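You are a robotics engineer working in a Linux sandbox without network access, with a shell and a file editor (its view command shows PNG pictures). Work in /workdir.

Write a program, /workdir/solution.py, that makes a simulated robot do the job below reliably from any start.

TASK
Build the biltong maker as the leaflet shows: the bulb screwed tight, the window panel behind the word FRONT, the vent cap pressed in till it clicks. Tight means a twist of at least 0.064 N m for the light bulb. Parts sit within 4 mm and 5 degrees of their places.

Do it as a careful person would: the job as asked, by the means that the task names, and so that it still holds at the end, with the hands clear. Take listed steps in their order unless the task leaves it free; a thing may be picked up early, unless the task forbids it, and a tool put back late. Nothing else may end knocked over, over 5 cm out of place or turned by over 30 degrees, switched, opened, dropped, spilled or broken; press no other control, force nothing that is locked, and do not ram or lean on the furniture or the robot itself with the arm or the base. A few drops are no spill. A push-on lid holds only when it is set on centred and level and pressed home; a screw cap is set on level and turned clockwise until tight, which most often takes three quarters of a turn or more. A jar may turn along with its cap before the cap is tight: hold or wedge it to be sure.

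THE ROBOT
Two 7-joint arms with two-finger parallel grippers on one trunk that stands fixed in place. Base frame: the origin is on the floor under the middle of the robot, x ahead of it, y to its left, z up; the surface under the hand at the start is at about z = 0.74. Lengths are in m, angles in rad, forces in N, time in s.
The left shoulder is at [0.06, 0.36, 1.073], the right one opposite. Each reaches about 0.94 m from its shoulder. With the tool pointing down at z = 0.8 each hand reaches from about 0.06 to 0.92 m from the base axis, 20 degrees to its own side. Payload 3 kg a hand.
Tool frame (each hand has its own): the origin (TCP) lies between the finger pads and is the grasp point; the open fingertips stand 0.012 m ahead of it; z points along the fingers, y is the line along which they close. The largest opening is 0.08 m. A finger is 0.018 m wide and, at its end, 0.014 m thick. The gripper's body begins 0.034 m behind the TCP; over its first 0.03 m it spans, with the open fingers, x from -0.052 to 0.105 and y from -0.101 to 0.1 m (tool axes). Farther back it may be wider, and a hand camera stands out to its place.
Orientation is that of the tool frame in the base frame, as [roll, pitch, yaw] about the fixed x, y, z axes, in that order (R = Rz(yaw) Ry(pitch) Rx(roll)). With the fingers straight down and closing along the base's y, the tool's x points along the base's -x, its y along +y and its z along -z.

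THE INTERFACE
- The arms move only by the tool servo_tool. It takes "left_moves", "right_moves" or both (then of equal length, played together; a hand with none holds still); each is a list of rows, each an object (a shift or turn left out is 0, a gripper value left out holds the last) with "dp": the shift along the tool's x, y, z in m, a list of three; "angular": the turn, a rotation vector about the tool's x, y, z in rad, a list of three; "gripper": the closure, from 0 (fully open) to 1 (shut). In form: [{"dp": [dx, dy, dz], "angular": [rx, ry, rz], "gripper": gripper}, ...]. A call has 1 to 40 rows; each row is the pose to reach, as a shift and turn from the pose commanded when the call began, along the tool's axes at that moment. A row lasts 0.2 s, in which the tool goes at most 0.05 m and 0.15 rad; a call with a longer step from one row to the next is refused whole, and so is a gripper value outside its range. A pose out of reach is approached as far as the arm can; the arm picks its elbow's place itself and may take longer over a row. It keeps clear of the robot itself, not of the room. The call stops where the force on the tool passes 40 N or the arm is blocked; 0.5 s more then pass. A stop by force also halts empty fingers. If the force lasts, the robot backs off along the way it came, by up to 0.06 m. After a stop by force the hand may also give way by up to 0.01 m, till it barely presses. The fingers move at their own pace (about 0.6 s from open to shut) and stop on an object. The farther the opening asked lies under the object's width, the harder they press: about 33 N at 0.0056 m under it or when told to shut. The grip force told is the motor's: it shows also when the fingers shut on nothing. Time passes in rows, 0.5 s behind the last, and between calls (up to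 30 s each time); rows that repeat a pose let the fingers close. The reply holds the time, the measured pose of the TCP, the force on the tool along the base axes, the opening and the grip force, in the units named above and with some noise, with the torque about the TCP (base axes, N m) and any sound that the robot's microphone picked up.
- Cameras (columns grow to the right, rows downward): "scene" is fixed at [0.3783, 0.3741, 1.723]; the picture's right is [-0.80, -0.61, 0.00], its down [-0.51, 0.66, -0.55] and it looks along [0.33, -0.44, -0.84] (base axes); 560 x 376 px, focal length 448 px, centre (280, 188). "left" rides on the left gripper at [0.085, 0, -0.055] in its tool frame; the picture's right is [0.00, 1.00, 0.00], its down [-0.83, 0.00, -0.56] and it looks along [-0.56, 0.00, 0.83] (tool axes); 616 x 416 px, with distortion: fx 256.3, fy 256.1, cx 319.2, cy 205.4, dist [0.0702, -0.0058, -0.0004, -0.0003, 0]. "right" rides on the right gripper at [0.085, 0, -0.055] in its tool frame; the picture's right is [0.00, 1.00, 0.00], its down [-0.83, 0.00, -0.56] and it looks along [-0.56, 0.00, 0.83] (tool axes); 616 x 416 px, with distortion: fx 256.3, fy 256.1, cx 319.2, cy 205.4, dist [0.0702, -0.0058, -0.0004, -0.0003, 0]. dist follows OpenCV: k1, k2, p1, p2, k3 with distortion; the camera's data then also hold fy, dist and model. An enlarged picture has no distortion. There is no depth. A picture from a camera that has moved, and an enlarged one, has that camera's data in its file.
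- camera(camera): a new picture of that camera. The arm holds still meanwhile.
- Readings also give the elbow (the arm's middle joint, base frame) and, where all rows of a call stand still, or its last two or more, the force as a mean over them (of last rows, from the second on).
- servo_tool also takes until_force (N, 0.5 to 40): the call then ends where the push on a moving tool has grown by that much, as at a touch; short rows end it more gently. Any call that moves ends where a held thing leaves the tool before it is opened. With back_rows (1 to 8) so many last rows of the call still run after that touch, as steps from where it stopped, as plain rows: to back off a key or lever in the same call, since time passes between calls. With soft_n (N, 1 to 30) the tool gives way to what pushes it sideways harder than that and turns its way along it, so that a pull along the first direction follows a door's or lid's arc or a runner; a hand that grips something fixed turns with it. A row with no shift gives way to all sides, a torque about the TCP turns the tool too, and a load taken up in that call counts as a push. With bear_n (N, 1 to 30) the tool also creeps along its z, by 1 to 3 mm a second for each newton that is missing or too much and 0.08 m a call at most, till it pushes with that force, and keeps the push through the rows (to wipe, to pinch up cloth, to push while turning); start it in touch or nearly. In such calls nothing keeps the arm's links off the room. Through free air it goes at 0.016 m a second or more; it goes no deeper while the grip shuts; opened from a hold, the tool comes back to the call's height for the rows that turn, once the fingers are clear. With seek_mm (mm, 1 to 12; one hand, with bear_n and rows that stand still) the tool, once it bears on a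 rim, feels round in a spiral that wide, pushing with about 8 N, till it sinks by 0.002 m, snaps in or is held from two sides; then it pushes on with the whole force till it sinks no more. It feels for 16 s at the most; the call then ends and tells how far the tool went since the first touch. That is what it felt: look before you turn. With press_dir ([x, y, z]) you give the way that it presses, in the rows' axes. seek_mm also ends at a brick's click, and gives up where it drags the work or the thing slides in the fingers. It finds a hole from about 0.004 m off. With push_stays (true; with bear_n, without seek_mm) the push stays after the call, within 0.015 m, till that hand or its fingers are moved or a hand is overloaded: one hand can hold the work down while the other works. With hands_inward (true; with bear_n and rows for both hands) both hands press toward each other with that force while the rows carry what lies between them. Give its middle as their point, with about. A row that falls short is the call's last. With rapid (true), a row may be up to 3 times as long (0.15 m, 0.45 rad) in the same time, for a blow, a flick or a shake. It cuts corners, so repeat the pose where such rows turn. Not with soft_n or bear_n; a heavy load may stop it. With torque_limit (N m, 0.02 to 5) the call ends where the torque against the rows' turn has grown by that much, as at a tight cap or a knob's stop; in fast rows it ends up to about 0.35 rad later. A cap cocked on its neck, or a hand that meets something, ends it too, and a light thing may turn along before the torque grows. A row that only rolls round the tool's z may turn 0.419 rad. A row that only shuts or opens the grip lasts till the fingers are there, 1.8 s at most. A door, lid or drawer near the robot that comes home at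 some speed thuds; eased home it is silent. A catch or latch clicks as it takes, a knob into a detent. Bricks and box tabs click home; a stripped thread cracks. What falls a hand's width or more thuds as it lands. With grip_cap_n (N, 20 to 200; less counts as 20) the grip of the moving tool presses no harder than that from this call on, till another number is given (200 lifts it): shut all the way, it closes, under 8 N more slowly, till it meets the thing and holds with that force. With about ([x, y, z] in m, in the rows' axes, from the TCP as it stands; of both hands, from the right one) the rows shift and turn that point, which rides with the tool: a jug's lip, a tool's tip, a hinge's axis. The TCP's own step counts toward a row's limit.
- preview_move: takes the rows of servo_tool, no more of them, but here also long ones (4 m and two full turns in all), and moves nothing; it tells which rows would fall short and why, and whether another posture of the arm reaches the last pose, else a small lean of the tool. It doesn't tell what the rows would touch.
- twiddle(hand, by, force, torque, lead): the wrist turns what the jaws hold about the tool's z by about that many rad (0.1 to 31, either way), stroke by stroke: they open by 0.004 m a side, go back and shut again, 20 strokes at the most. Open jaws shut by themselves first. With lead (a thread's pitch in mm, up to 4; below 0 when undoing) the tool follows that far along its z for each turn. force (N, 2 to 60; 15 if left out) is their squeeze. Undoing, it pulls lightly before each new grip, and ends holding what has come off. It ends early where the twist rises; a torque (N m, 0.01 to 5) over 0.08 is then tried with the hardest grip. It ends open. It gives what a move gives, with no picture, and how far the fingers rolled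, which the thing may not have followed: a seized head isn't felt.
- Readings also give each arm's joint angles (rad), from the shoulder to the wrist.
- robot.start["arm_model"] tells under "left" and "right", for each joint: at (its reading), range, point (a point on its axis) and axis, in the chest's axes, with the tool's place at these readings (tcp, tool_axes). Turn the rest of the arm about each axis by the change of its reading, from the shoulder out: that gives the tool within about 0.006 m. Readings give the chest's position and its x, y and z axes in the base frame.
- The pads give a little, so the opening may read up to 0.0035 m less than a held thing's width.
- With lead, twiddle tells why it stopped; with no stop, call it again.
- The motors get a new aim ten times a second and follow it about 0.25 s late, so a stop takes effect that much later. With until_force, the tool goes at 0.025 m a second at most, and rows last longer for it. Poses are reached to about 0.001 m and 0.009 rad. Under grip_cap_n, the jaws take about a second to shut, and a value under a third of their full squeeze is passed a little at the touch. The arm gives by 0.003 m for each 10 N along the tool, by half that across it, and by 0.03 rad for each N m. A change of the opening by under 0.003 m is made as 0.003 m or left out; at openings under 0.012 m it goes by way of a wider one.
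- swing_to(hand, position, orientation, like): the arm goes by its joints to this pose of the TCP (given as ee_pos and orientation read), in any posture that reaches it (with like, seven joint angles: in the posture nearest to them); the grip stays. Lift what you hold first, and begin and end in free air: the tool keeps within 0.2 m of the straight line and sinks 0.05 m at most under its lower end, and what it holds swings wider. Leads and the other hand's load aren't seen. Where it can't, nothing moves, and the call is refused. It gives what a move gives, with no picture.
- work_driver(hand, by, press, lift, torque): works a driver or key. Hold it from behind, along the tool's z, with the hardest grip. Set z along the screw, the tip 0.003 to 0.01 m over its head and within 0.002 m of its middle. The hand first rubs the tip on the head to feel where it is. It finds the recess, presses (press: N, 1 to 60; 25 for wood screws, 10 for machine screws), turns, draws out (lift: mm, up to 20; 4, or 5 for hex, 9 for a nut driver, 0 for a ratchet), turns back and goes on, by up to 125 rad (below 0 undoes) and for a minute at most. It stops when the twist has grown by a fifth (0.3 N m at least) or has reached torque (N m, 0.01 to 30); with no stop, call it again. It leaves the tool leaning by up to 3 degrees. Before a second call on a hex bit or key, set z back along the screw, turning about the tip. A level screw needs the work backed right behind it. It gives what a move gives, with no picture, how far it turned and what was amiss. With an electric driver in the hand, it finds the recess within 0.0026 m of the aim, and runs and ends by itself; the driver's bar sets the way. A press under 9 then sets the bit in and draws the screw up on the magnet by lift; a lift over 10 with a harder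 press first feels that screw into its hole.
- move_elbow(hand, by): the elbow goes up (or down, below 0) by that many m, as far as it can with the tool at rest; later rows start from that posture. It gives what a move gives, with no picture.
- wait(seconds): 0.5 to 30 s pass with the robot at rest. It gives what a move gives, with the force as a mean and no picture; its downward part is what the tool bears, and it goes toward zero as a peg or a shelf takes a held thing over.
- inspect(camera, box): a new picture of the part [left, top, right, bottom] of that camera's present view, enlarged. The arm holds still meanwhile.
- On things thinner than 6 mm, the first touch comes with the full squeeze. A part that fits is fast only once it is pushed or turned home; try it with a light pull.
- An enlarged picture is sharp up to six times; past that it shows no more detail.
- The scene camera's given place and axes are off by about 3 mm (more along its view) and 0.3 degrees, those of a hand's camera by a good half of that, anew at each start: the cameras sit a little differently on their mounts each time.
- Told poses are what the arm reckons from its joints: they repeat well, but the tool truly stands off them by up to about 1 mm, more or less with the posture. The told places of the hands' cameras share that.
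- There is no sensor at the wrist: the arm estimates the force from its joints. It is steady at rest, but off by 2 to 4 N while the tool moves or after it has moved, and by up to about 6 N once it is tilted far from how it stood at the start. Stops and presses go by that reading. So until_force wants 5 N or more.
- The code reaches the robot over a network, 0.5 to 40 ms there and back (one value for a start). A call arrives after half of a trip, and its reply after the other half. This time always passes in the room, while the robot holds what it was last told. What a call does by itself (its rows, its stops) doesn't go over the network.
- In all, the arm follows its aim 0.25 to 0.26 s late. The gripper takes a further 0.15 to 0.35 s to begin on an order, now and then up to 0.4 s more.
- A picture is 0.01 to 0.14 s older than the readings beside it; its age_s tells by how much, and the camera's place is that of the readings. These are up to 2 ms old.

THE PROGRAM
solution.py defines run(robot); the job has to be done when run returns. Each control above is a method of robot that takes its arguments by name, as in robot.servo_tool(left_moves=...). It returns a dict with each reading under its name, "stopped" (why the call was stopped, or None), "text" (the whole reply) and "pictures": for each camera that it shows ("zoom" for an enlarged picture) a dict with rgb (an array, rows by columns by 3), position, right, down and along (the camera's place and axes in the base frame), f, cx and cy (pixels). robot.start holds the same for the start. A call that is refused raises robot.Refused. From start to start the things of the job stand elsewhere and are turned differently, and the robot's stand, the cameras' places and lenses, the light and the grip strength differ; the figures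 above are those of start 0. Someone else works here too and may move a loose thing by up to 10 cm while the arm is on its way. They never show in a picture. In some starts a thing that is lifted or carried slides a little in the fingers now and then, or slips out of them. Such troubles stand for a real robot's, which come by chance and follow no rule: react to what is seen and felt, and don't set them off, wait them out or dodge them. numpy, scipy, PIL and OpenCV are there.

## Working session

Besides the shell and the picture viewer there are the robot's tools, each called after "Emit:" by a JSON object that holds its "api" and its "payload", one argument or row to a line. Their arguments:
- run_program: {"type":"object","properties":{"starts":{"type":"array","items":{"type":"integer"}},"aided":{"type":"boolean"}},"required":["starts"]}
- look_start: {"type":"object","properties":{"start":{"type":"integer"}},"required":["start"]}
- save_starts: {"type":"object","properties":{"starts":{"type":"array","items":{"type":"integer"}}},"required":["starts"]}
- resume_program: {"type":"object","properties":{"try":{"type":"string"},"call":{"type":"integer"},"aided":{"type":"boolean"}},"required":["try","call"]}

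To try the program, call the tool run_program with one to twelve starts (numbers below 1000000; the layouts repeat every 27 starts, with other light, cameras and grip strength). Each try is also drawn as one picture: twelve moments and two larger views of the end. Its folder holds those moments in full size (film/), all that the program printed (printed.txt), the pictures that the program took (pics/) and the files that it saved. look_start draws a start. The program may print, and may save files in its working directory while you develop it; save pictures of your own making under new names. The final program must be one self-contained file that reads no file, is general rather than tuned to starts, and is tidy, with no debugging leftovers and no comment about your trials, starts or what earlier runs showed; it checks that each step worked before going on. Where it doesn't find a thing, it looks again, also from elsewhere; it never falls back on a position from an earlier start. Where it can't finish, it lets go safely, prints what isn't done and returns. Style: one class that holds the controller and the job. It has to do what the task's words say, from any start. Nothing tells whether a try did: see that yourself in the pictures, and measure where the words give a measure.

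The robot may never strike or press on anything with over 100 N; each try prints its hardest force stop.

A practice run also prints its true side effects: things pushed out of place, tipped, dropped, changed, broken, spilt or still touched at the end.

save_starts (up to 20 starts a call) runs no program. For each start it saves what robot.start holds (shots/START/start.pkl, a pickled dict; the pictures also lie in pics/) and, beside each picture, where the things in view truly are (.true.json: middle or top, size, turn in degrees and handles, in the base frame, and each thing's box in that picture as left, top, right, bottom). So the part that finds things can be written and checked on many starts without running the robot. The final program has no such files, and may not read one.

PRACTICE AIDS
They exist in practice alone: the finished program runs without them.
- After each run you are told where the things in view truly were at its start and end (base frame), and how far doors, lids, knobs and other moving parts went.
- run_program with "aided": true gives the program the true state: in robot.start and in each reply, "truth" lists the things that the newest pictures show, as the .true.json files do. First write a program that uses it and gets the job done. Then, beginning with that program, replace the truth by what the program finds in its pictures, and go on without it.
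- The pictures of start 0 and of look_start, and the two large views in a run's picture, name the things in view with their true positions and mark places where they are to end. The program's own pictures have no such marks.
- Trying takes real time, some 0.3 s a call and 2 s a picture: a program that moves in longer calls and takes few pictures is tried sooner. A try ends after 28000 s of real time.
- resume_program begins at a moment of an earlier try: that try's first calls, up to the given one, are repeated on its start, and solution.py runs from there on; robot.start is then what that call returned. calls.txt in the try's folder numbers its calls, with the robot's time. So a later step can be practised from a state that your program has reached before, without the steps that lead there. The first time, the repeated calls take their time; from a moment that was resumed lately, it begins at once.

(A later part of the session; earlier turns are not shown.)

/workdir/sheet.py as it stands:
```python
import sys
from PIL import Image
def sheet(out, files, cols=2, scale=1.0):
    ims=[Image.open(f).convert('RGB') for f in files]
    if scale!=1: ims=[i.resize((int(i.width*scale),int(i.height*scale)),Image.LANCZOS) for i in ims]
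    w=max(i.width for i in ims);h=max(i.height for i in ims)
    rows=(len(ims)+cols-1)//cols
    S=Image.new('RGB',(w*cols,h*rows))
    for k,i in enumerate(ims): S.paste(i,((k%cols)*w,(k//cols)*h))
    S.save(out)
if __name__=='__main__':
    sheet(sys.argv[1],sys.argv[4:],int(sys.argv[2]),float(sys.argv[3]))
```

View /workdir/w/a.png

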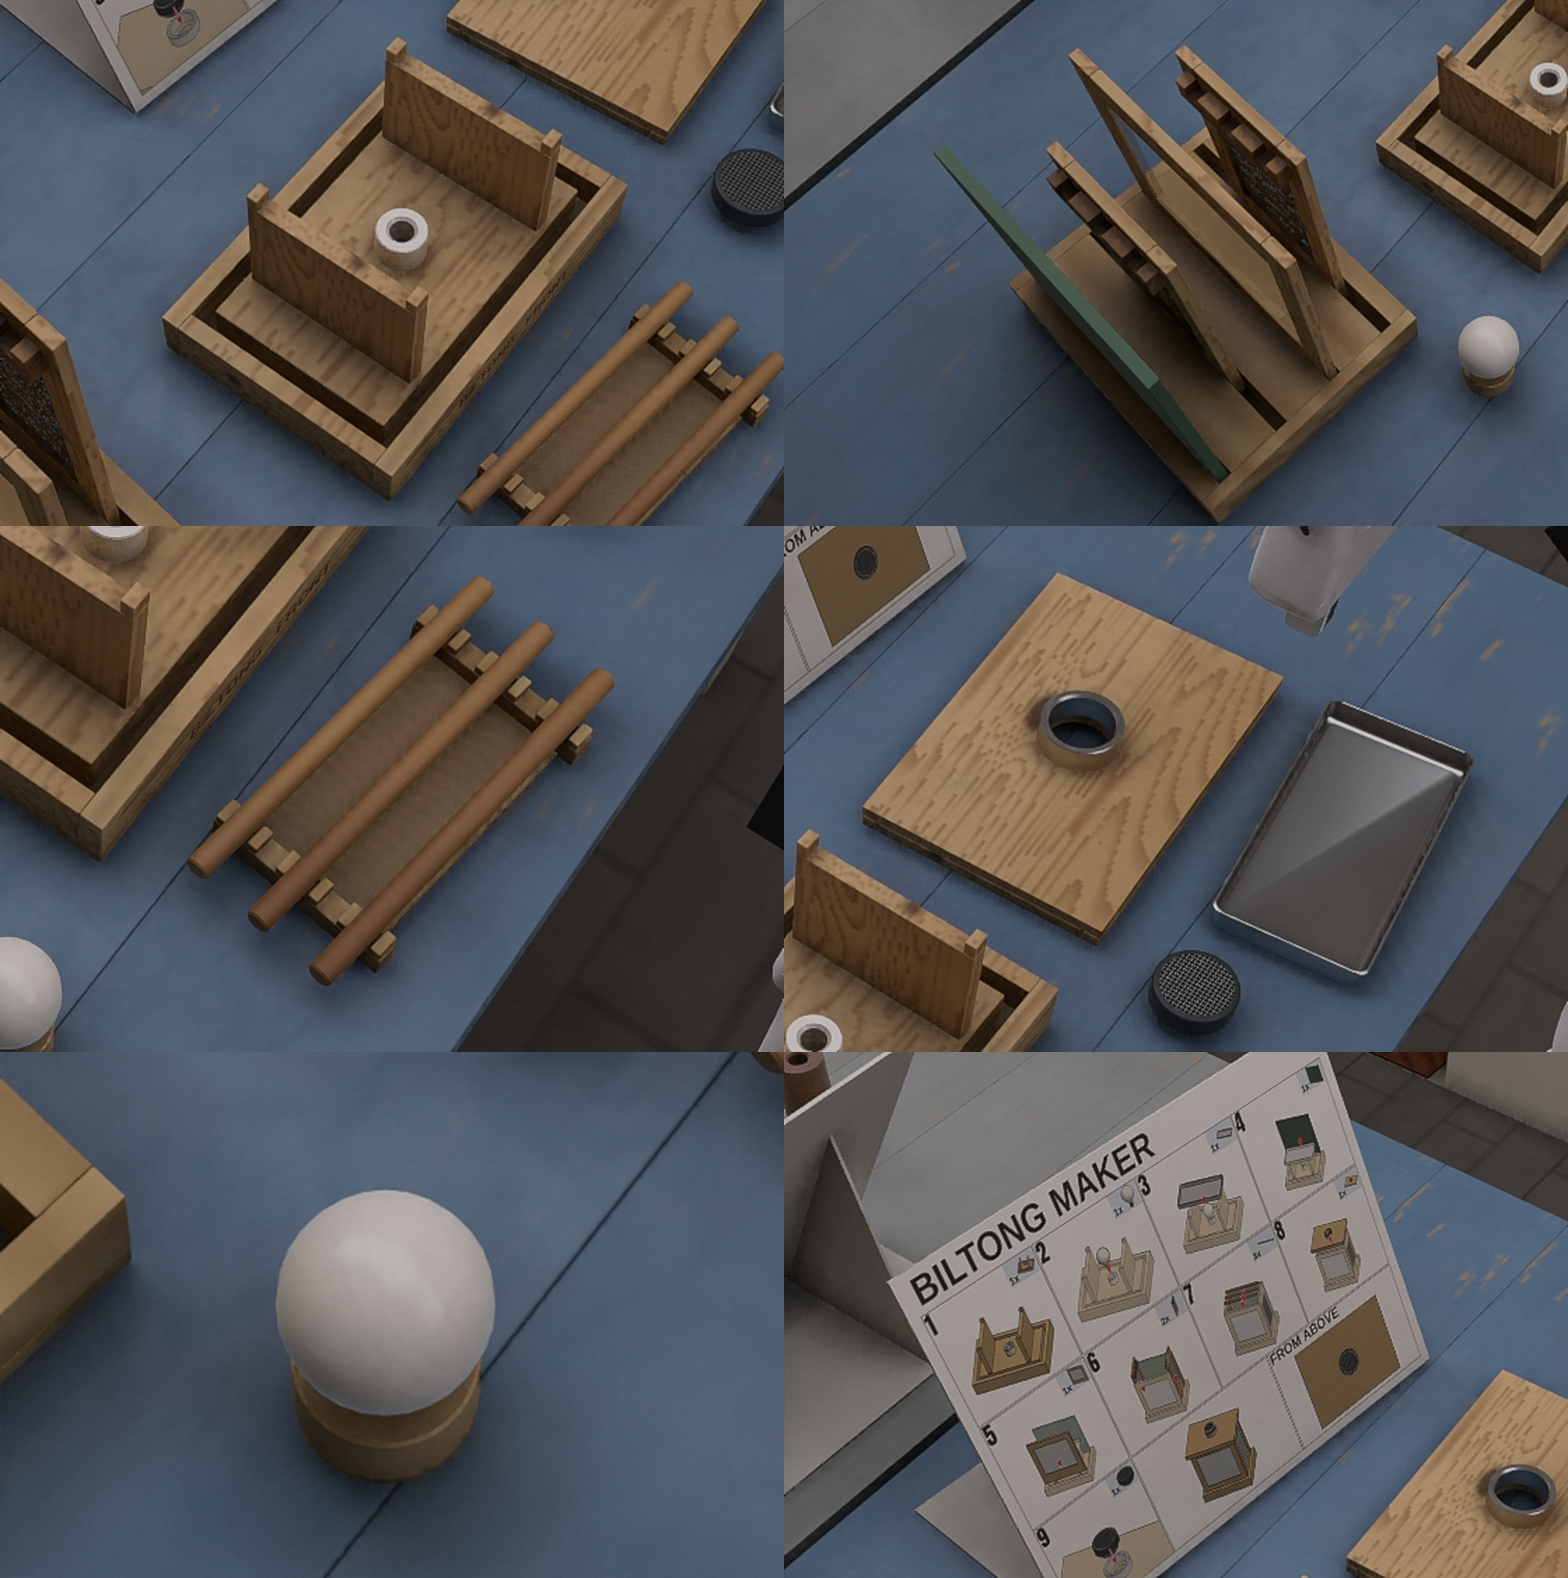

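View /workdir/w/b.png

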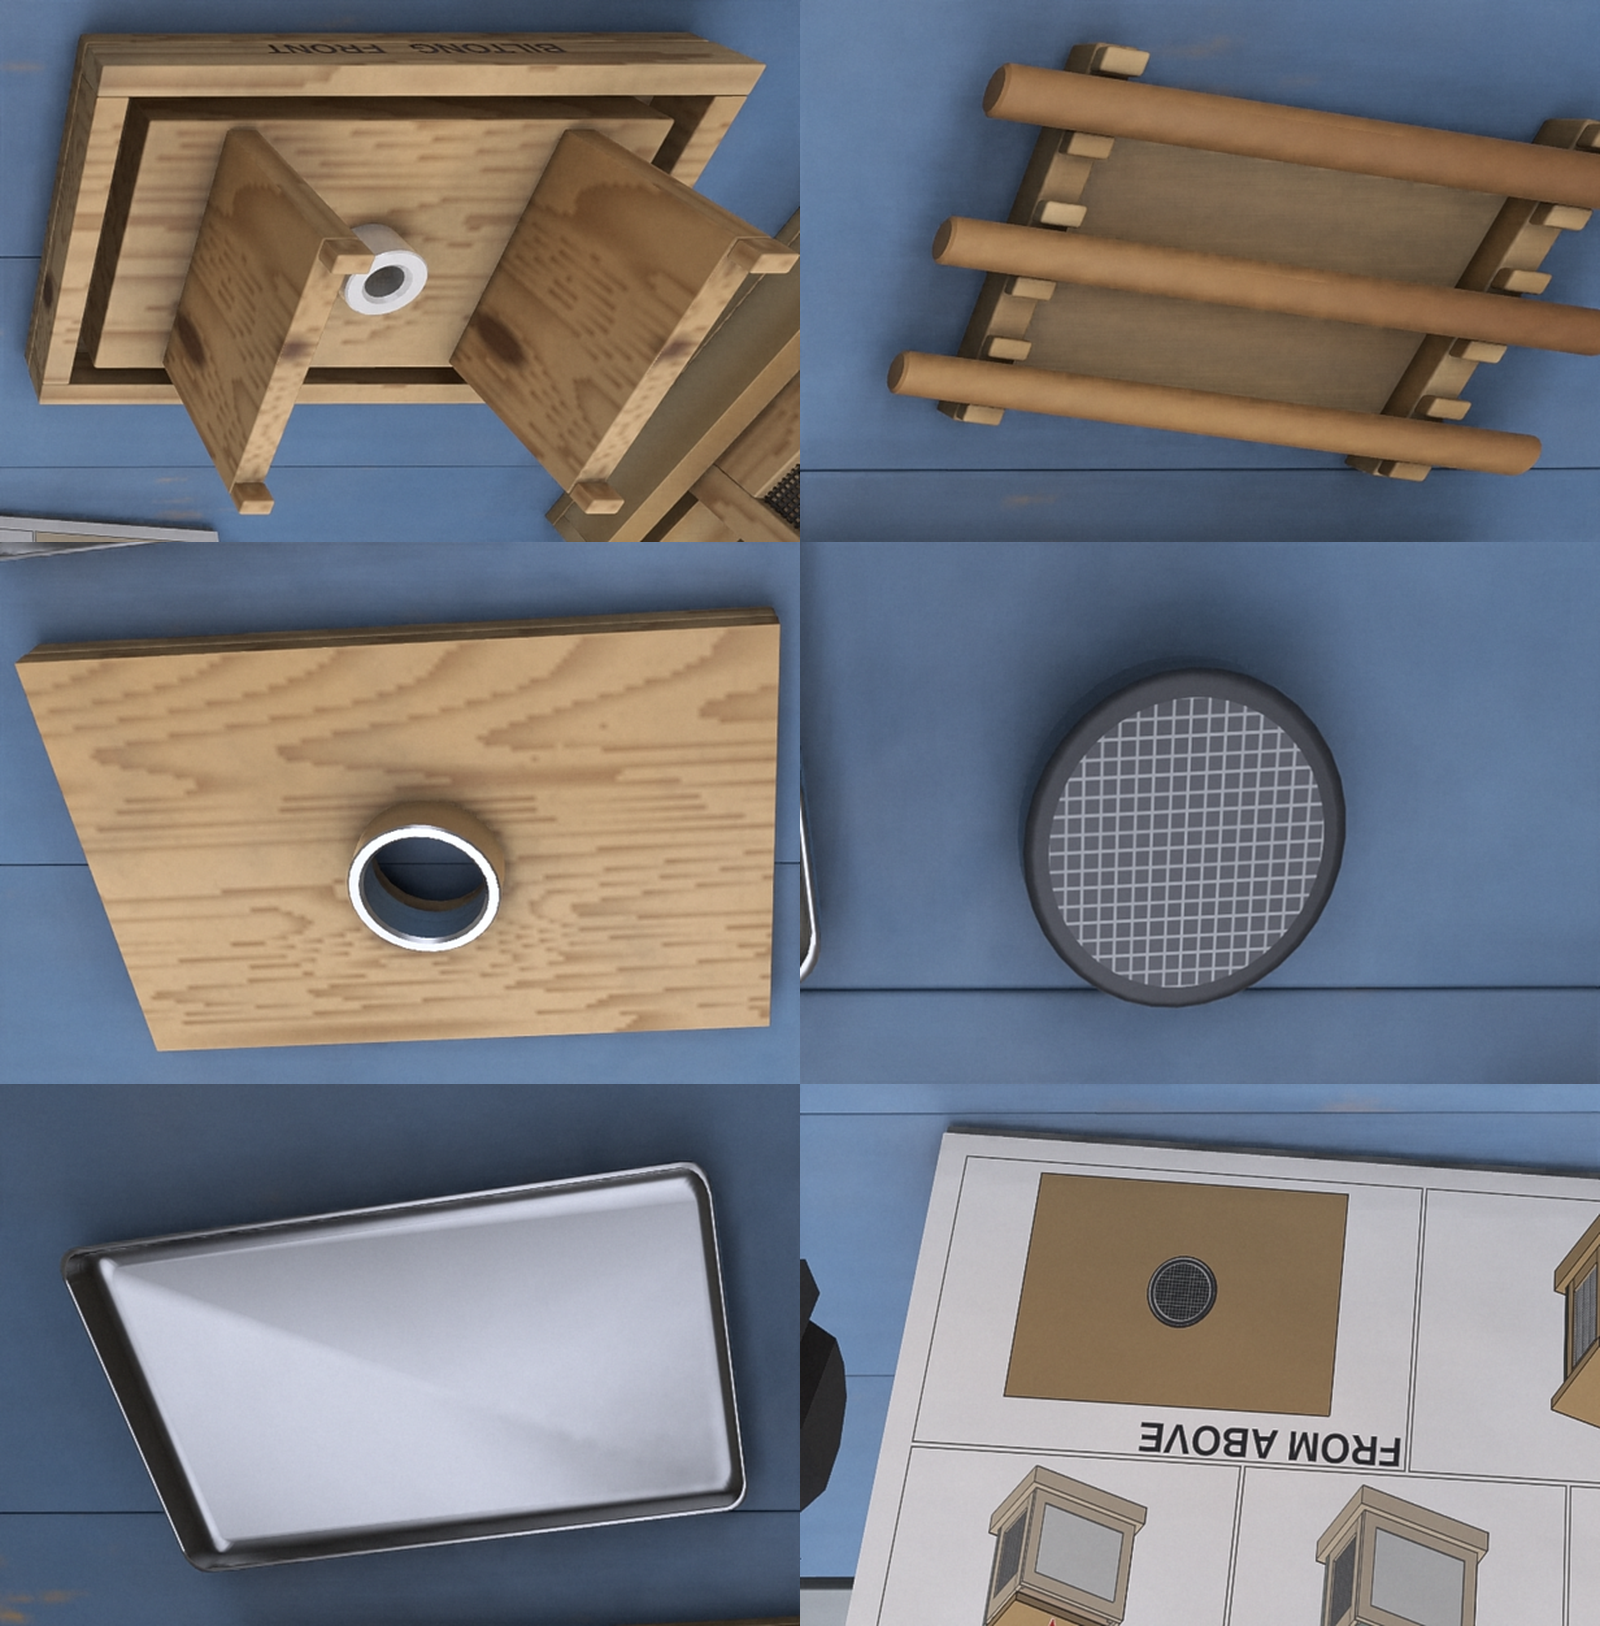

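```bash
cd /workdir; python3 - <<'E'
import json,pickle
for s in range(27):
    T={}
    th=json.load(open(f'shots/{s}/pics/000_scene.true.json'))['things']
    st=pickle.load(open(f'shots/{s}/start.pkl','rb'))
    print(s,'L',st['left_ee_pos'],'R',st['right_ee_pos'],'cam',st['pictures']['scene']['position'],st['pictures']['scene']['f'], st['chest position'])
    print('   ',' | '.join(f"{t['name'].split()[0][:4]}{t['name'].split()[1][:3]} {t['centre'][0]:.3f} {t['centre'][1]:.3f} {t['yaw']:.0f}" for t in th if t['name']!='hanging rod'), 'z',th[-1]['foot_top_z'], len(th))
E
python3 sheet.py w/a.png 3 0.95 shots/{2..13}/pics/000_scene.png;python3 sheet.py w/b.png 3 0.95 shots/{14..26}/pics/000_scene.png
```

```text
0 L [0.3327, 0.0448, 1.1282] R [0.5623, -0.3609, 1.0592] cam [0.3783 0.3741 1.723 ] 447.6 [-0.0, 0.0001, 1.073]
    backpan 0.799 0.269 -7 | windpan 0.787 0.166 -7 | gauzpan 0.794 0.223 -7 | gauzpan 0.782 0.120 -7 | drippan 0.536 -0.468 -83 | ventlid 0.708 -0.428 -87 | lighbul 0.594 0.094 -79 | ventcap 0.551 -0.305 -87 | groobas 0.695 -0.120 -90 | rodres 0.523 -0.107 -97 z [0.74, 0.76] 13
1 L [0.2823, 0.5725, 1.0661] R [0.5024, -0.2307, 1.0642] cam [0.1676 0.513  1.8017] 516.5 [-0.0001, -0.0001, 1.073]
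    backpan 0.765 0.362 -2 | windpan 0.762 0.258 -2 | gauzpan 0.764 0.316 -2 | gauzpan 0.760 0.212 -2 | drippan 0.582 -0.277 -98 | ventlid 0.779 -0.286 -91 | lighbul 0.566 0.241 -103 | ventcap 0.565 -0.120 -70 | rodres 0.570 0.039 -98 z [0.74, 0.76] 12
2 L [0.6499, 0.1476, 1.1273] R [0.4841, -0.3038, 1.0841] cam [ 0.489  -0.9333  1.5086] 428.2 [-0.0, 0.0001, 1.0731]
    backpan 0.723 0.276 -16 | windpan 0.695 0.176 -16 | gauzpan 0.711 0.232 -16 | gauzpan 0.682 0.132 -16 | drippan 0.534 -0.435 -95 | ventlid 0.718 -0.450 -100 | lighbul 0.492 0.042 -106 | ventcap 0.552 -0.275 -112 | panehol 0.701 0.198 -106 | rodres 0.540 -0.104 -86 | bulbsta 0.492 0.042 -106 | groobas 0.695 -0.120 -90 z [0.74, 0.868] 15
3 L [0.5329, 0.156, 1.0824] R [0.5319, -0.4457, 1.1272] cam [ 0.1804 -0.9233  1.5081] 508.3 [-0.0, 0.0, 1.0731]
    backpan 0.645 0.294 19 | windpan 0.678 0.195 19 | gauzpan 0.660 0.250 19 | gauzpan 0.693 0.151 19 | drippan 0.541 -0.420 -99 | ventlid 0.767 -0.490 -97 | lighbul 0.480 0.084 -93 | ventcap 0.503 -0.267 -95 | bulbsta 0.480 0.084 -93 | panehol 0.671 0.217 -71 | rodres 0.517 -0.114 -89 | groobas 0.695 -0.120 -90 z [0.74, 0.868] 15
4 L [0.5129, 0.1169, 1.0859] R [0.5687, -0.348, 1.051] cam [ 0.0567 -0.7757  1.423 ] 471.2 [0.0001, 0.0001, 1.0731]Traceback (most recent call last):
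  File "<stdin>", line 7, in <module>
  File "<stdin>", line 7, in <genexpr>
IndexError: list index out of range
```

View /workdir/w/a.png

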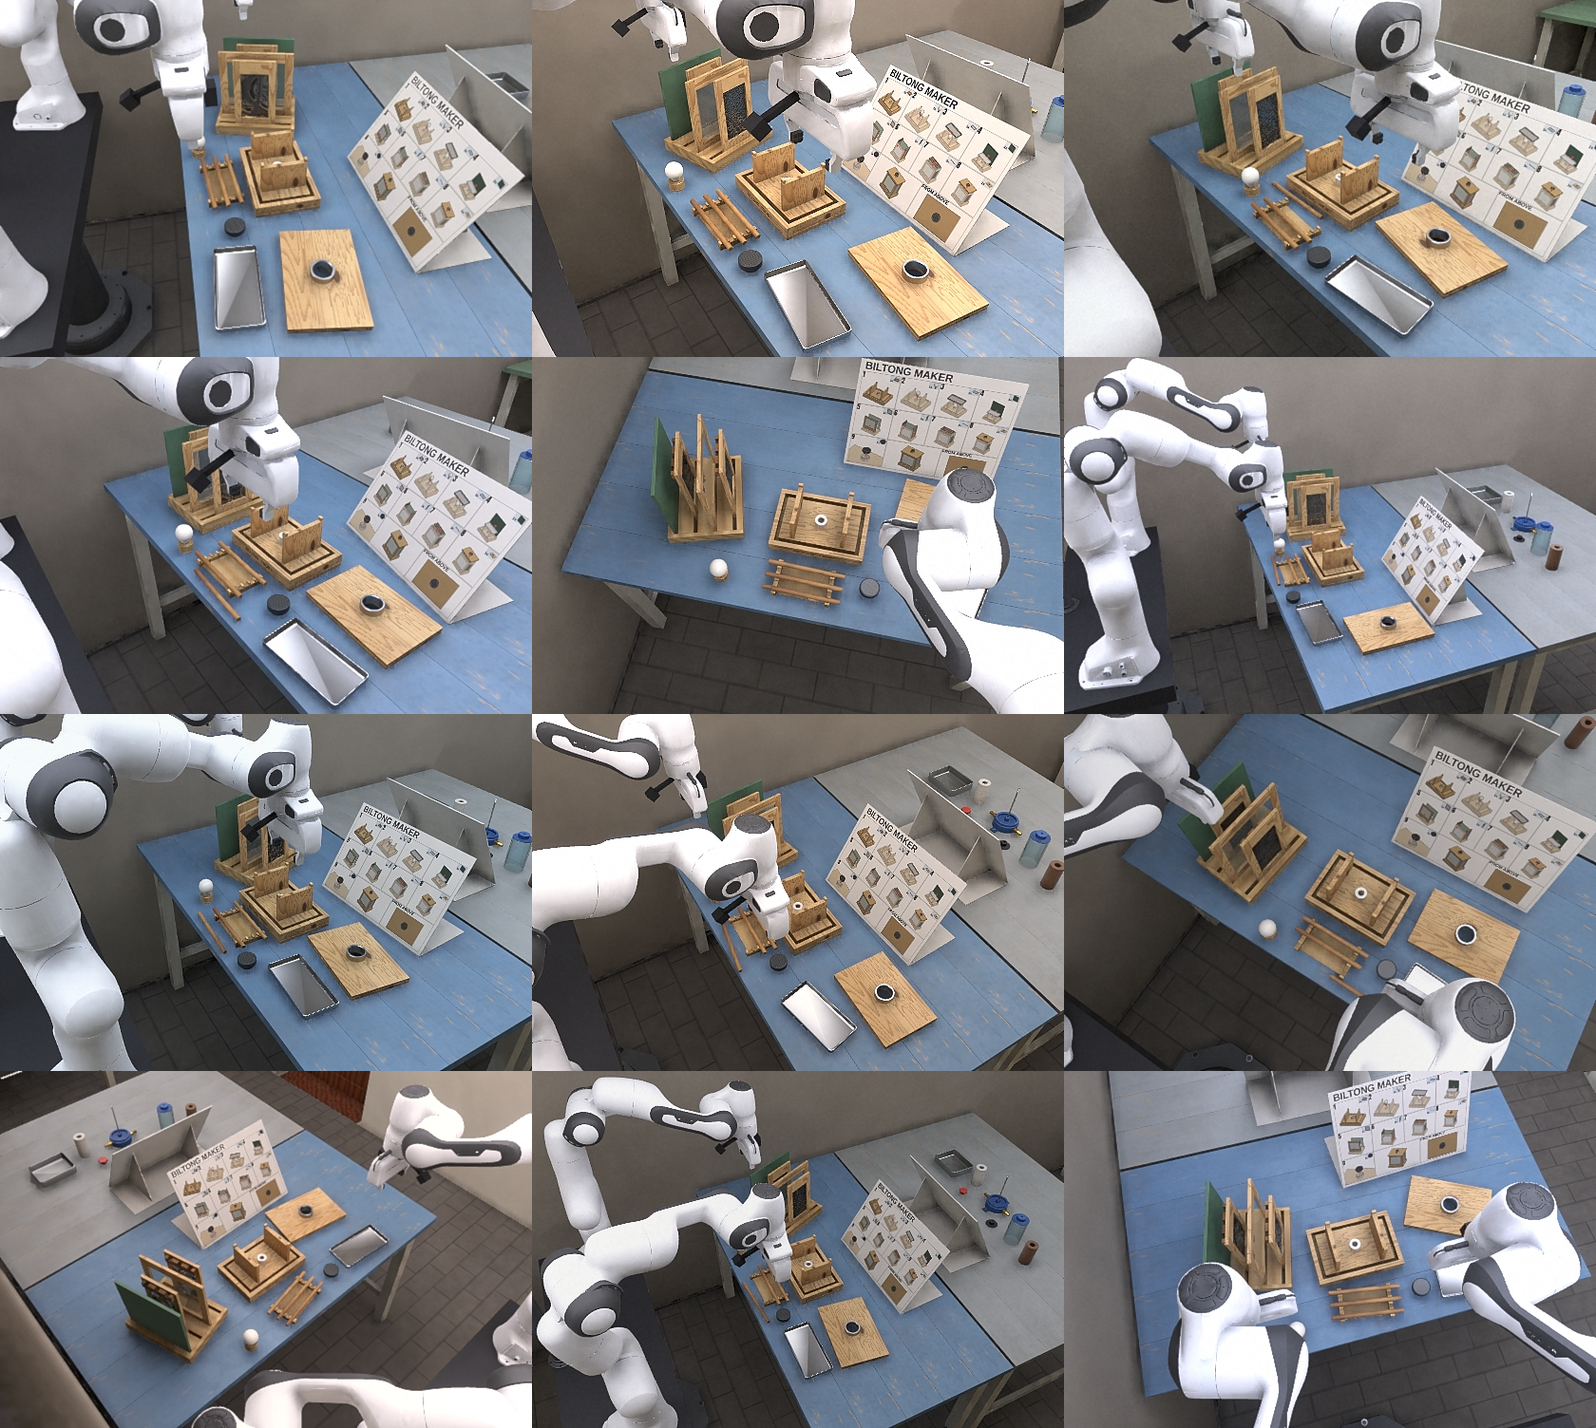

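View /workdir/w/b.png

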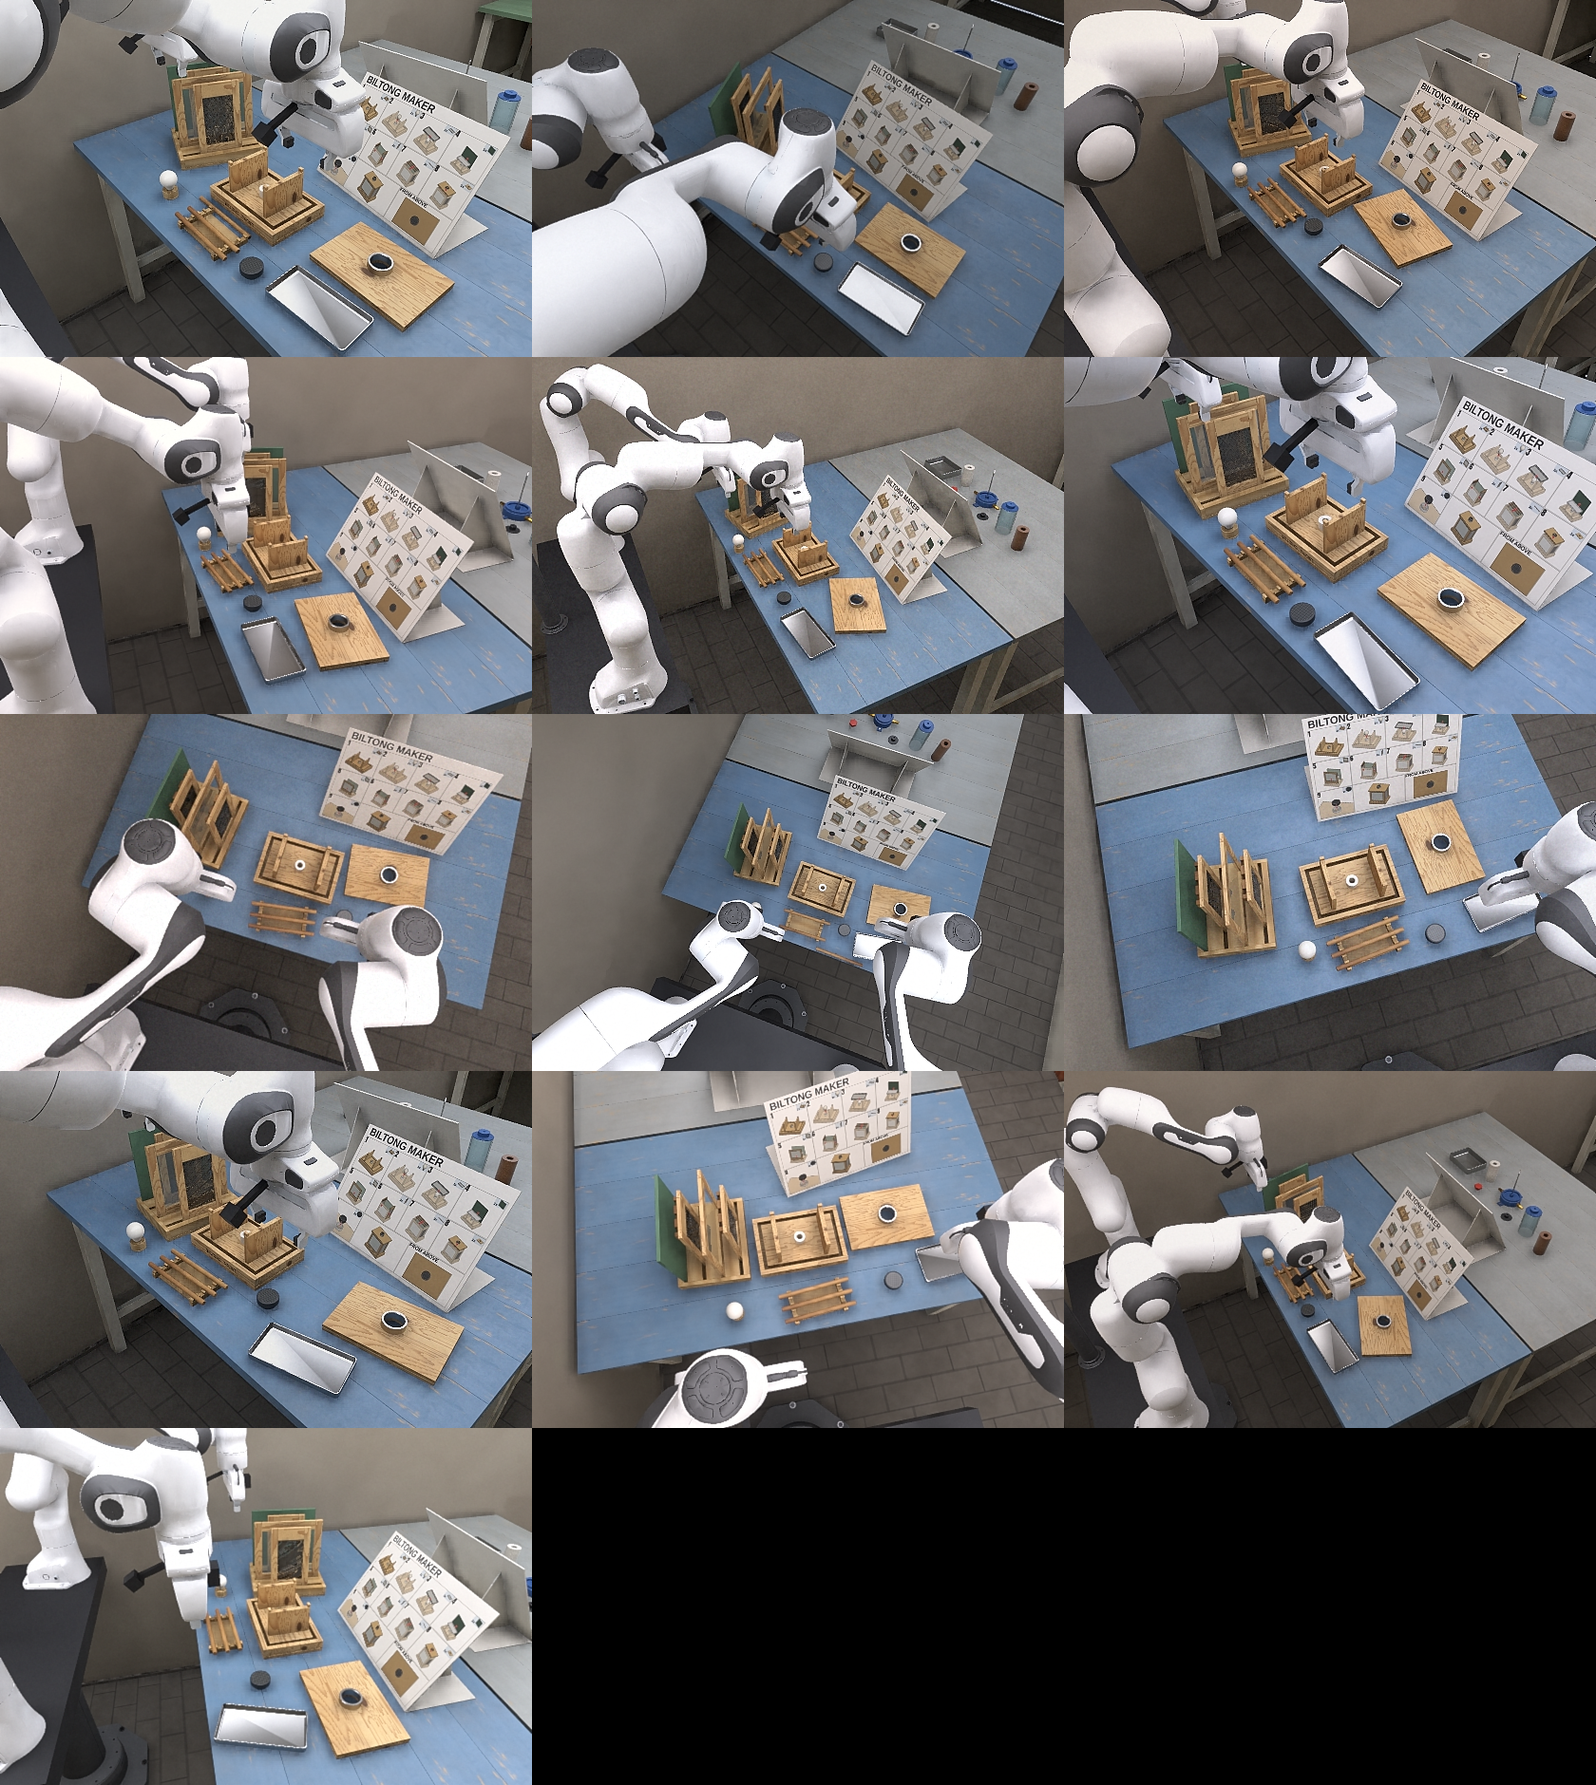

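```bash
cd /workdir; python3 - <<'E'
import json,pickle,collections
import numpy as np
A=collections.defaultdict(list)
for s in range(27):
    T={}
    for c in ('scene','left','right'):
        for t in json.load(open(f'shots/{s}/pics/000_{c}.true.json'))['things']:
            T[(t['name'],tuple(t['centre']))]=t
    st=pickle.load(open(f'shots/{s}/start.pkl','rb'))
    print(s,'L',st['left_ee_pos'],'R',st['right_ee_pos'], np.round(st['left_joint angles'],1), np.round(st['right_joint angles'],1))
    for k,t in T.items(): A[t['name']].append((s,t))
for n,l in A.items():
    print(n,len(l),set(tuple(t['size']) for s,t in l),set(tuple(t['foot_top_z']) for s,t in l), set(k for s,t in l for k in t))
    print('   ',' | '.join(f"{s}: {t['centre'][0]:.3f} {t['centre'][1]:.3f} {t['yaw']:.0f}" for s,t in l) if 'panel' not in n or n=='panel holder' else '')
E
```

```text
0 L [0.3327, 0.0448, 1.1282] R [0.5623, -0.3609, 1.0592] [ 0.7 -0.4  0.1  2.4  0.1  1.2  0.8] [-0.  -0.1  0.   2.2  0.   1.  -0. ]
1 L [0.2823, 0.5725, 1.0661] R [0.5024, -0.2307, 1.0642] [-0.8 -0.8 -0.   2.8 -0.   1.1 -0.8] [ 0.2 -0.3  0.1  2.4  0.   1.   0.3]
2 L [0.6499, 0.1476, 1.1273] R [0.4841, -0.3038, 1.0841] [ 0.3  0.2  0.1  1.6 -0.   1.3  0.4] [ 0.  -0.4  0.1  2.4  0.   1.1  0.1]
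3 L [0.5329, 0.156, 1.0824] R [0.5319, -0.4457, 1.1272] [ 0.3 -0.1  0.1  2.2  0.   1.1  0.4] [-0.2 -0.2  0.   2.2  0.   1.2 -0.2]
4 L [0.5129, 0.1169, 1.0859] R [0.5687, -0.348, 1.051] [ 0.4 -0.1  0.1  2.2  0.   1.1  0.5] [ 0.  -0.1  0.   2.2  0.   1.   0. ]
5 L [0.6038, 0.1528, 1.0674] R [0.4635, -0.2998, 1.0733] [ 0.3  0.1  0.1  1.9 -0.   1.1  0.4] [ 0.1 -0.4  0.1  2.5  0.   1.1  0.1]
6 L [0.2789, 0.5766, 1.1266] R [0.6325, -0.2009, 1.0492] [-0.7 -0.8 -0.   2.6 -0.   1.3 -0.8] [ 0.2  0.2  0.1  1.9 -0.   1.1  0.3]
7 L [0.584, 0.1743, 1.1061] R [0.5293, -0.252, 1.0551] [0.3 0.  0.1 2.  0.  1.2 0.3] [ 0.1 -0.2  0.1  2.3  0.   1.   0.2]
8 L [0.6401, 0.201, 1.1403] R [0.5649, -0.2374, 1.1089] [ 0.2  0.1  0.1  1.7 -0.   1.3  0.3] [ 0.1 -0.1  0.1  2.1  0.   1.2  0.2]
9 L [0.5835, 0.1597, 1.1199] R [0.5786, -0.273, 1.0787] [0.3 0.  0.1 1.9 0.  1.2 0.4] [ 0.1 -0.1  0.1  2.1  0.   1.1  0.2]
10 L [0.659, 0.233, 1.1192] R [0.5552, -0.3842, 1.0918] [ 0.1  0.2  0.1  1.7 -0.   1.2  0.2] [-0.1 -0.2  0.   2.2  0.   1.1 -0. ]
11 L [0.2749, 0.5806, 1.0491] R [0.5709, -0.2674, 1.1257] [-0.8 -0.8 -0.   2.8 -0.   1.1 -0.8] [ 0.1 -0.1  0.1  2.1  0.   1.2  0.2]
12 L [0.6351, 0.2765, 1.1262] R [0.5148, -0.2392, 1.1368] [ 0.1  0.1  0.1  1.8 -0.   1.2  0.1] [ 0.1 -0.3  0.1  2.2  0.   1.2  0.2]
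13 L [0.5495, 0.2206, 1.0958] R [0.5693, -0.2572, 1.0562] [ 0.2 -0.1  0.1  2.2  0.   1.1  0.3] [ 0.1 -0.1  0.1  2.2  0.   1.   0.2]
14 L [0.5892, 0.192, 1.0826] R [0.587, -0.2594, 1.0612] [ 0.2  0.   0.1  2.  -0.   1.1  0.3] [ 0.1 -0.   0.1  2.1  0.   1.   0.2]
15 L [0.4072, 0.0532, 1.064] R [0.5363, -0.279, 1.0477] [ 0.6 -0.2  0.2  2.4  0.   1.   0.7] [ 0.1 -0.2  0.1  2.3  0.   1.   0.2]
16 L [0.6115, 0.2131, 1.1233] R [0.5693, -0.2547, 1.139] [ 0.2  0.   0.1  1.9 -0.   1.2  0.3] [ 0.1 -0.1  0.1  2.   0.   1.2  0.2]
17 L [0.6185, 0.2069, 1.0517] R [0.4634, -0.2324, 1.0433] [ 0.2  0.1  0.1  2.  -0.   1.1  0.3] [ 0.2 -0.3  0.1  2.5  0.   1.   0.3]
18 L [0.5065, 0.1229, 1.034] R [0.584, -0.2873, 1.1282] [ 0.4 -0.1  0.1  2.3  0.   1.   0.5] [ 0.1 -0.1  0.   2.   0.   1.2  0.1]
19 L [0.5189, 0.1789, 1.0714] R [0.5242, -0.2357, 1.1216] [ 0.3 -0.2  0.1  2.3  0.   1.1  0.4] [ 0.1 -0.2  0.1  2.2  0.   1.2  0.2]
20 L [0.4918, 0.1944, 1.1301] R [0.4859, -0.1912, 1.0979] [ 0.2 -0.3  0.2  2.2  0.   1.2  0.3] [ 0.2 -0.3  0.2  2.3  0.   1.1  0.3]
21 L [0.4957, 0.1435, 1.0448] R [0.6129, -0.2841, 1.1303] [ 0.4 -0.2  0.1  2.3  0.   1.   0.4] [ 0.1 -0.   0.1  1.9  0.   1.2  0.1]
22 L [0.2796, 0.5769, 1.1406] R [0.4714, -0.2244, 1.1354] [-0.7 -0.8 -0.   2.6 -0.   1.3 -0.8] [ 0.2 -0.4  0.1  2.3  0.   1.2  0.3]
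23 L [0.6022, 0.1697, 1.0913] R [0.558, -0.3221, 1.0717] [ 0.2  0.1  0.1  1.9 -0.   1.1  0.3] [ 0.  -0.1  0.1  2.2  0.   1.1  0.1]
24 L [0.3331, 0.0424, 1.1197] R [0.5102, -0.4581, 1.0881] [ 0.7 -0.4  0.1  2.4  0.1  1.2  0.8] [-0.2 -0.3 -0.   2.3 -0.   1.1 -0.2]
25 L [0.5532, 0.2205, 1.0923] R [0.571, -0.3321, 1.0909] [ 0.2 -0.1  0.1  2.2  0.   1.1  0.3] [-0.  -0.1  0.1  2.2  0.   1.1  0. ]
26 L [0.6586, 0.1616, 1.0433] R [0.4914, -0.402, 1.0563] [ 0.2  0.3  0.1  1.8 -0.   1.1  0.3] [-0.1 -0.3  0.   2.5  0.   1.  -0.1]
back panel 27 {(0.223, 0.009, 0.235)} {(0.748, 0.983)} {'foot_top_z', 'tilt', 'box', 'size', 'centre', 'name', 'yaw'}
    
window panel 27 {(0.223, 0.009, 0.235)} {(0.748, 0.983)} {'foot_top_z', 'tilt', 'box', 'size', 'centre', 'name', 'yaw'}
    
gauze panel 54 {(0.124, 0.02, 0.235)} {(0.748, 0.983)} {'foot_top_z', 'tilt', 'box', 'size', 'centre', 'name', 'yaw'}
    
drip pan 27 {(0.2, 0.1, 0.018)} {(0.74, 0.758)} {'foot_top_z', 'tilt', 'box', 'size', 'centre', 'name', 'yaw'}
    0: 0.536 -0.468 -83 | 1: 0.582 -0.277 -98 | 2: 0.534 -0.435 -95 | 3: 0.541 -0.420 -99 | 4: 0.518 -0.372 -84 | 5: 0.520 -0.430 -85 | 6: 0.694 -0.316 -106 | 7: 0.635 -0.381 -89 | 8: 0.570 -0.316 -94 | 9: 0.666 -0.399 102 | 10: 0.665 -0.429 -93 | 11: 0.635 -0.287 85 | 12: 0.595 -0.326 -92 | 13: 0.580 -0.377 -95 | 14: 0.563 -0.334 -86 | 15: 0.643 -0.440 -84 | 16: 0.593 -0.365 -79 | 17: 0.544 -0.308 90 | 18: 0.589 -0.407 -84 | 19: 0.521 -0.327 -95 | 20: 0.556 -0.364 -79 | 21: 0.591 -0.321 -80 | 22: 0.538 -0.351 -83 | 23: 0.591 -0.360 -74 | 24: 0.566 -0.548 94 | 25: 0.585 -0.336 -87 | 26: 0.607 -0.464 -20
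hanging rod 81 {(0.203, 0.012, 0.012)} {(0.739, 0.753), (0.753, 0.767), (0.74, 0.752)} {'foot_top_z', 'tilt', 'box', 'size', 'centre', 'name', 'yaw'}
    0: 0.489 -0.103 -97 | 0: 0.523 -0.107 -97 | 0: 0.558 -0.112 -97 | 1: 0.536 0.043 -98 | 1: 0.571 0.039 -98 | 1: 0.605 0.034 -98 | 2: 0.506 -0.106 -86 | 2: 0.541 -0.104 -86 | 2: 0.576 -0.101 -86 | 3: 0.482 -0.115 -89 | 3: 0.517 -0.114 -89 | 3: 0.552 -0.114 -89 | 4: 0.480 -0.073 -94 | 4: 0.514 -0.076 -94 | 4: 0.590 -0.013 -89 | 5: 0.498 -0.105 -90 | 5: 0.466 -0.150 -92 | 5: 0.568 -0.104 -90 | 6: 0.597 0.045 -91 | 6: 0.632 0.044 -91 | 6: 0.667 0.043 -91 | 7: 0.578 -0.030 -97 | 7: 0.636 -0.073 -92 | 7: 0.671 -0.075 -92 | 8: 0.509 -0.020 -91 | 8: 0.464 -0.001 87 | 8: 0.579 -0.021 -91 | 9: 0.562 -0.064 -98 | 9: 0.640 -0.052 -93 | 9: 0.675 -0.053 -93 | 10: 0.573 -0.264 89 | 10: 0.631 -0.120 -90 | 10: 0.666 -0.120 -90 | 11: 0.587 0.030 -78 | 11: 0.621 0.037 -78 | 11: 0.655 0.044 -78 | 12: 0.510 -0.065 95 | 12: 0.581 -0.020 -90 | 12: 0.616 -0.020 -90 | 13: 0.549 -0.052 -99 | 13: 0.584 -0.057 -99 | 13: 0.619 -0.062 -99 | 14: 0.496 -0.020 -90 | 14: 0.531 -0.020 -90 | 14: 0.586 0.012 -89 | 15: 0.594 -0.116 -89 | 15: 0.629 -0.115 -89 | 15: 0.664 -0.115 -89 | 16: 0.535 -0.015 -91 | 16: 0.570 -0.016 -91 | 16: 0.605 -0.016 -91 | 17: 0.493 0.028 -80 | 17: 0.527 0.034 -80 | 17: 0.562 0.040 -80 | 18: 0.540 -0.059 -87 | 18: 0.575 -0.057 -87 | 18: 0.610 -0.055 -87 | 19: 0.483 -0.015 -92 | 19: 0.518 -0.016 -92 | 19: 0.553 -0.017 -92 | 20: 0.491 -0.021 -81 | 20: 0.525 -0.016 -81 | 20: 0.560 -0.010 -81 | 21: 0.541 -0.004 -87 | 21: 0.503 -0.182 90 | 21: 0.611 -0.001 -87 | 22: 0.496 0.031 -84 | 22: 0.531 0.034 -84 | 22: 0.566 0.038 -84 | 23: 0.532 -0.008 -87 | 23: 0.567 -0.006 -87 | 23: 0.602 -0.004 -87 | 24: 0.481 -0.140 -85 | 24: 0.516 -0.136 -85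 | 24: 0.551 -0.133 -85 | 25: 0.546 -0.018 -89 | 25: 0.581 -0.017 -89 | 25: 0.616 -0.016 -89 | 26: 0.530 -0.110 -89 | 26: 0.565 -0.109 -89 | 26: 0.600 -0.108 -89
vented lid 27 {(0.25, 0.17, 0.036)} {(0.74, 0.776)} {'foot_top_z', 'tilt', 'box', 'size', 'centre', 'name', 'yaw'}
    0: 0.708 -0.428 -87 | 1: 0.779 -0.286 -91 | 2: 0.718 -0.450 -100 | 3: 0.767 -0.490 -97 | 4: 0.722 -0.360 77 | 5: 0.712 -0.406 -92 | 6: 0.893 -0.294 82 | 7: 0.842 -0.482 0 | 8: 0.752 -0.305 -98 | 9: 0.853 -0.443 -91 | 10: 0.850 -0.408 -87 | 11: 0.868 -0.250 -99 | 12: 0.767 -0.325 -98 | 13: 0.801 -0.385 -117 | 14: 0.731 -0.352 90 | 15: 0.814 -0.419 -90 | 16: 0.798 -0.300 -102 | 17: 0.728 -0.299 -99 | 18: 0.801 -0.367 -114 | 19: 0.742 -0.353 -91 | 20: 0.753 -0.296 -84 | 21: 0.776 -0.357 97 | 22: 0.744 -0.243 1 | 23: 0.790 -0.440 -80 | 24: 0.726 -0.389 -90 | 25: 0.788 -0.344 64 | 26: 0.824 -0.447 -89
light bulb 27 {(0.045, 0.045, 0.072)} {(0.744, 0.816)} {'foot_top_z', 'tilt', 'box', 'size', 'centre', 'name', 'yaw'}
    0: 0.594 0.094 -79 | 1: 0.566 0.241 -103 | 2: 0.492 0.042 -106 | 3: 0.480 0.084 -93 | 4: 0.525 0.092 -85 | 5: 0.493 0.048 -98 | 6: 0.612 0.261 -71 | 7: 0.624 0.075 -83 | 8: 0.522 0.158 -88 | 9: 0.602 0.136 -84 | 10: 0.585 0.036 -101 | 11: 0.594 0.250 -66 | 12: 0.548 0.180 -113 | 13: 0.551 0.147 -99 | 14: 0.534 0.179 -64 | 15: 0.617 0.059 -85 | 16: 0.541 0.139 -99 | 17: 0.503 0.203 -82 | 18: 0.536 0.097 -83 | 19: 0.534 0.145 -76 | 20: 0.545 0.231 -113 | 21: 0.571 0.211 -88 | 22: 0.549 0.192 -90 | 23: 0.552 0.193 -80 | 24: 0.522 0.088 -108 | 25: 0.540 0.128 -97 | 26: 0.589 0.107 -72
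vent cap 27 {(0.052, 0.052, 0.024)} {(0.74, 0.764)} {'foot_top_z', 'tilt', 'box', 'size', 'centre', 'name', 'yaw'}
    0: 0.551 -0.305 -87 | 1: 0.565 -0.120 -70 | 2: 0.552 -0.275 -112 | 3: 0.503 -0.267 -95 | 4: 0.493 -0.223 -84 | 5: 0.555 -0.274 -101 | 6: 0.649 -0.125 -94 | 7: 0.593 -0.230 -100 | 8: 0.490 -0.170 -87 | 9: 0.654 -0.200 -98 | 10: 0.663 -0.278 -86 | 11: 0.624 -0.130 -119 | 12: 0.576 -0.167 -78 | 13: 0.585 -0.223 -106 | 14: 0.525 -0.175 -103 | 15: 0.620 -0.273 180 | 16: 0.599 -0.161 -88 | 17: 0.553 -0.136 -67 | 18: 0.583 -0.235 -57 | 19: 0.499 -0.173 -80 | 20: 0.584 -0.198 -108 | 21: 0.614 -0.166 -80 | 22: 0.507 -0.144 -79 | 23: 0.655 -0.194 -102 | 24: 0.531 -0.360 73 | 25: 0.573 -0.168 -105 | 26: 0.632 -0.329 -88
grooved base 21 {(0.25, 0.17, 0.128)} {(0.74, 0.868)} {'foot_top_z', 'tilt', 'box', 'size', 'centre', 'name', 'yaw'}
    0: 0.695 -0.120 -90 | 2: 0.695 -0.120 -90 | 3: 0.695 -0.120 -90 | 4: 0.695 -0.070 -90 | 5: 0.695 -0.120 -90 | 6: 0.795 0.030 -90 | 7: 0.795 -0.070 -90 | 8: 0.695 -0.020 -90 | 9: 0.795 -0.070 -90 | 13: 0.745 -0.070 -90 | 14: 0.695 -0.020 -90 | 15: 0.795 -0.120 -90 | 16: 0.745 -0.020 -90 | 17: 0.695 0.030 -90 | 18: 0.745 -0.070 -90 | 19: 0.695 -0.020 -90 | 20: 0.695 -0.020 -90 | 21: 0.745 -0.020 -90 | 23: 0.745 -0.020 -90 | 25: 0.745 -0.020 -90 | 26: 0.745 -0.120 -90
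rod rest 23 {(0.152, 0.096, 0.02)} {(0.74, 0.76)} {'foot_top_z', 'tilt', 'box', 'size', 'centre', 'name', 'yaw'}
    0: 0.523 -0.107 -97 | 1: 0.570 0.039 -98 | 2: 0.540 -0.104 -86 | 3: 0.517 -0.114 -89 | 4: 0.514 -0.076 -94 | 5: 0.532 -0.104 -90 | 6: 0.631 0.044 -91 | 7: 0.635 -0.073 -92 | 8: 0.544 -0.021 -91 | 9: 0.639 -0.052 -93 | 10: 0.630 -0.120 -90 | 13: 0.583 -0.057 -99 | 14: 0.530 -0.020 -90 | 15: 0.628 -0.115 -89 | 16: 0.570 -0.016 -91 | 17: 0.526 0.034 -80 | 18: 0.575 -0.057 -87 | 19: 0.517 -0.016 -92 | 20: 0.525 -0.016 -81 | 21: 0.576 -0.002 -87 | 23: 0.566 -0.006 -87 | 25: 0.580 -0.017 -89 | 26: 0.564 -0.109 -89
panel holder 19 {(0.2, 0.246, 0.036)} {(0.74, 0.776)} {'foot_top_z', 'tilt', 'box', 'size', 'centre', 'name', 'yaw'}
    2: 0.701 0.198 -106 | 3: 0.671 0.217 -71 | 4: 0.637 0.265 -75 | 5: 0.679 0.180 -88 | 7: 0.820 0.243 -96 | 8: 0.769 0.256 -72 | 9: 0.796 0.247 -81 | 10: 0.754 0.210 -96 | 12: 0.799 0.311 -67 | 13: 0.815 0.207 -102 | 14: 0.770 0.306 -113 | 16: 0.751 0.312 -106 | 17: 0.705 0.315 -107 | 18: 0.699 0.264 -79 | 19: 0.648 0.310 -100 | 21: 0.804 0.273 -83 | 23: 0.756 0.239 -98 | 25: 0.733 0.254 -80 | 26: 0.828 0.135 -97
bulb stand 22 {(0.04, 0.04, 0.024)} {(0.74, 0.764)} {'foot_top_z', 'tilt', 'box', 'size', 'centre', 'name', 'yaw'}
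    2: 0.492 0.042 -106 | 3: 0.480 0.084 -93 | 4: 0.525 0.092 -85 | 5: 0.493 0.048 -98 | 7: 0.624 0.075 -83 | 8: 0.522 0.158 -88 | 9: 0.602 0.136 -84 | 10: 0.585 0.036 -101 | 12: 0.548 0.180 -113 | 13: 0.551 0.147 -99 | 14: 0.534 0.179 -64 | 15: 0.617 0.059 -85 | 16: 0.541 0.139 -99 | 17: 0.503 0.203 -82 | 18: 0.536 0.097 -83 | 19: 0.534 0.145 -76 | 20: 0.545 0.231 -113 | 21: 0.571 0.211 -88 | 23: 0.552 0.193 -80 | 24: 0.522 0.088 -108 | 25: 0.540 0.128 -97 | 26: 0.589 0.107 -72
leaflet 1 {(0.42, 0.193, 0.265)} {(0.74, 1.005)} {'foot_top_z', 'tilt', 'box', 'size', 'centre', 'name', 'yaw'}
    4: 0.954 -0.336 -92
```

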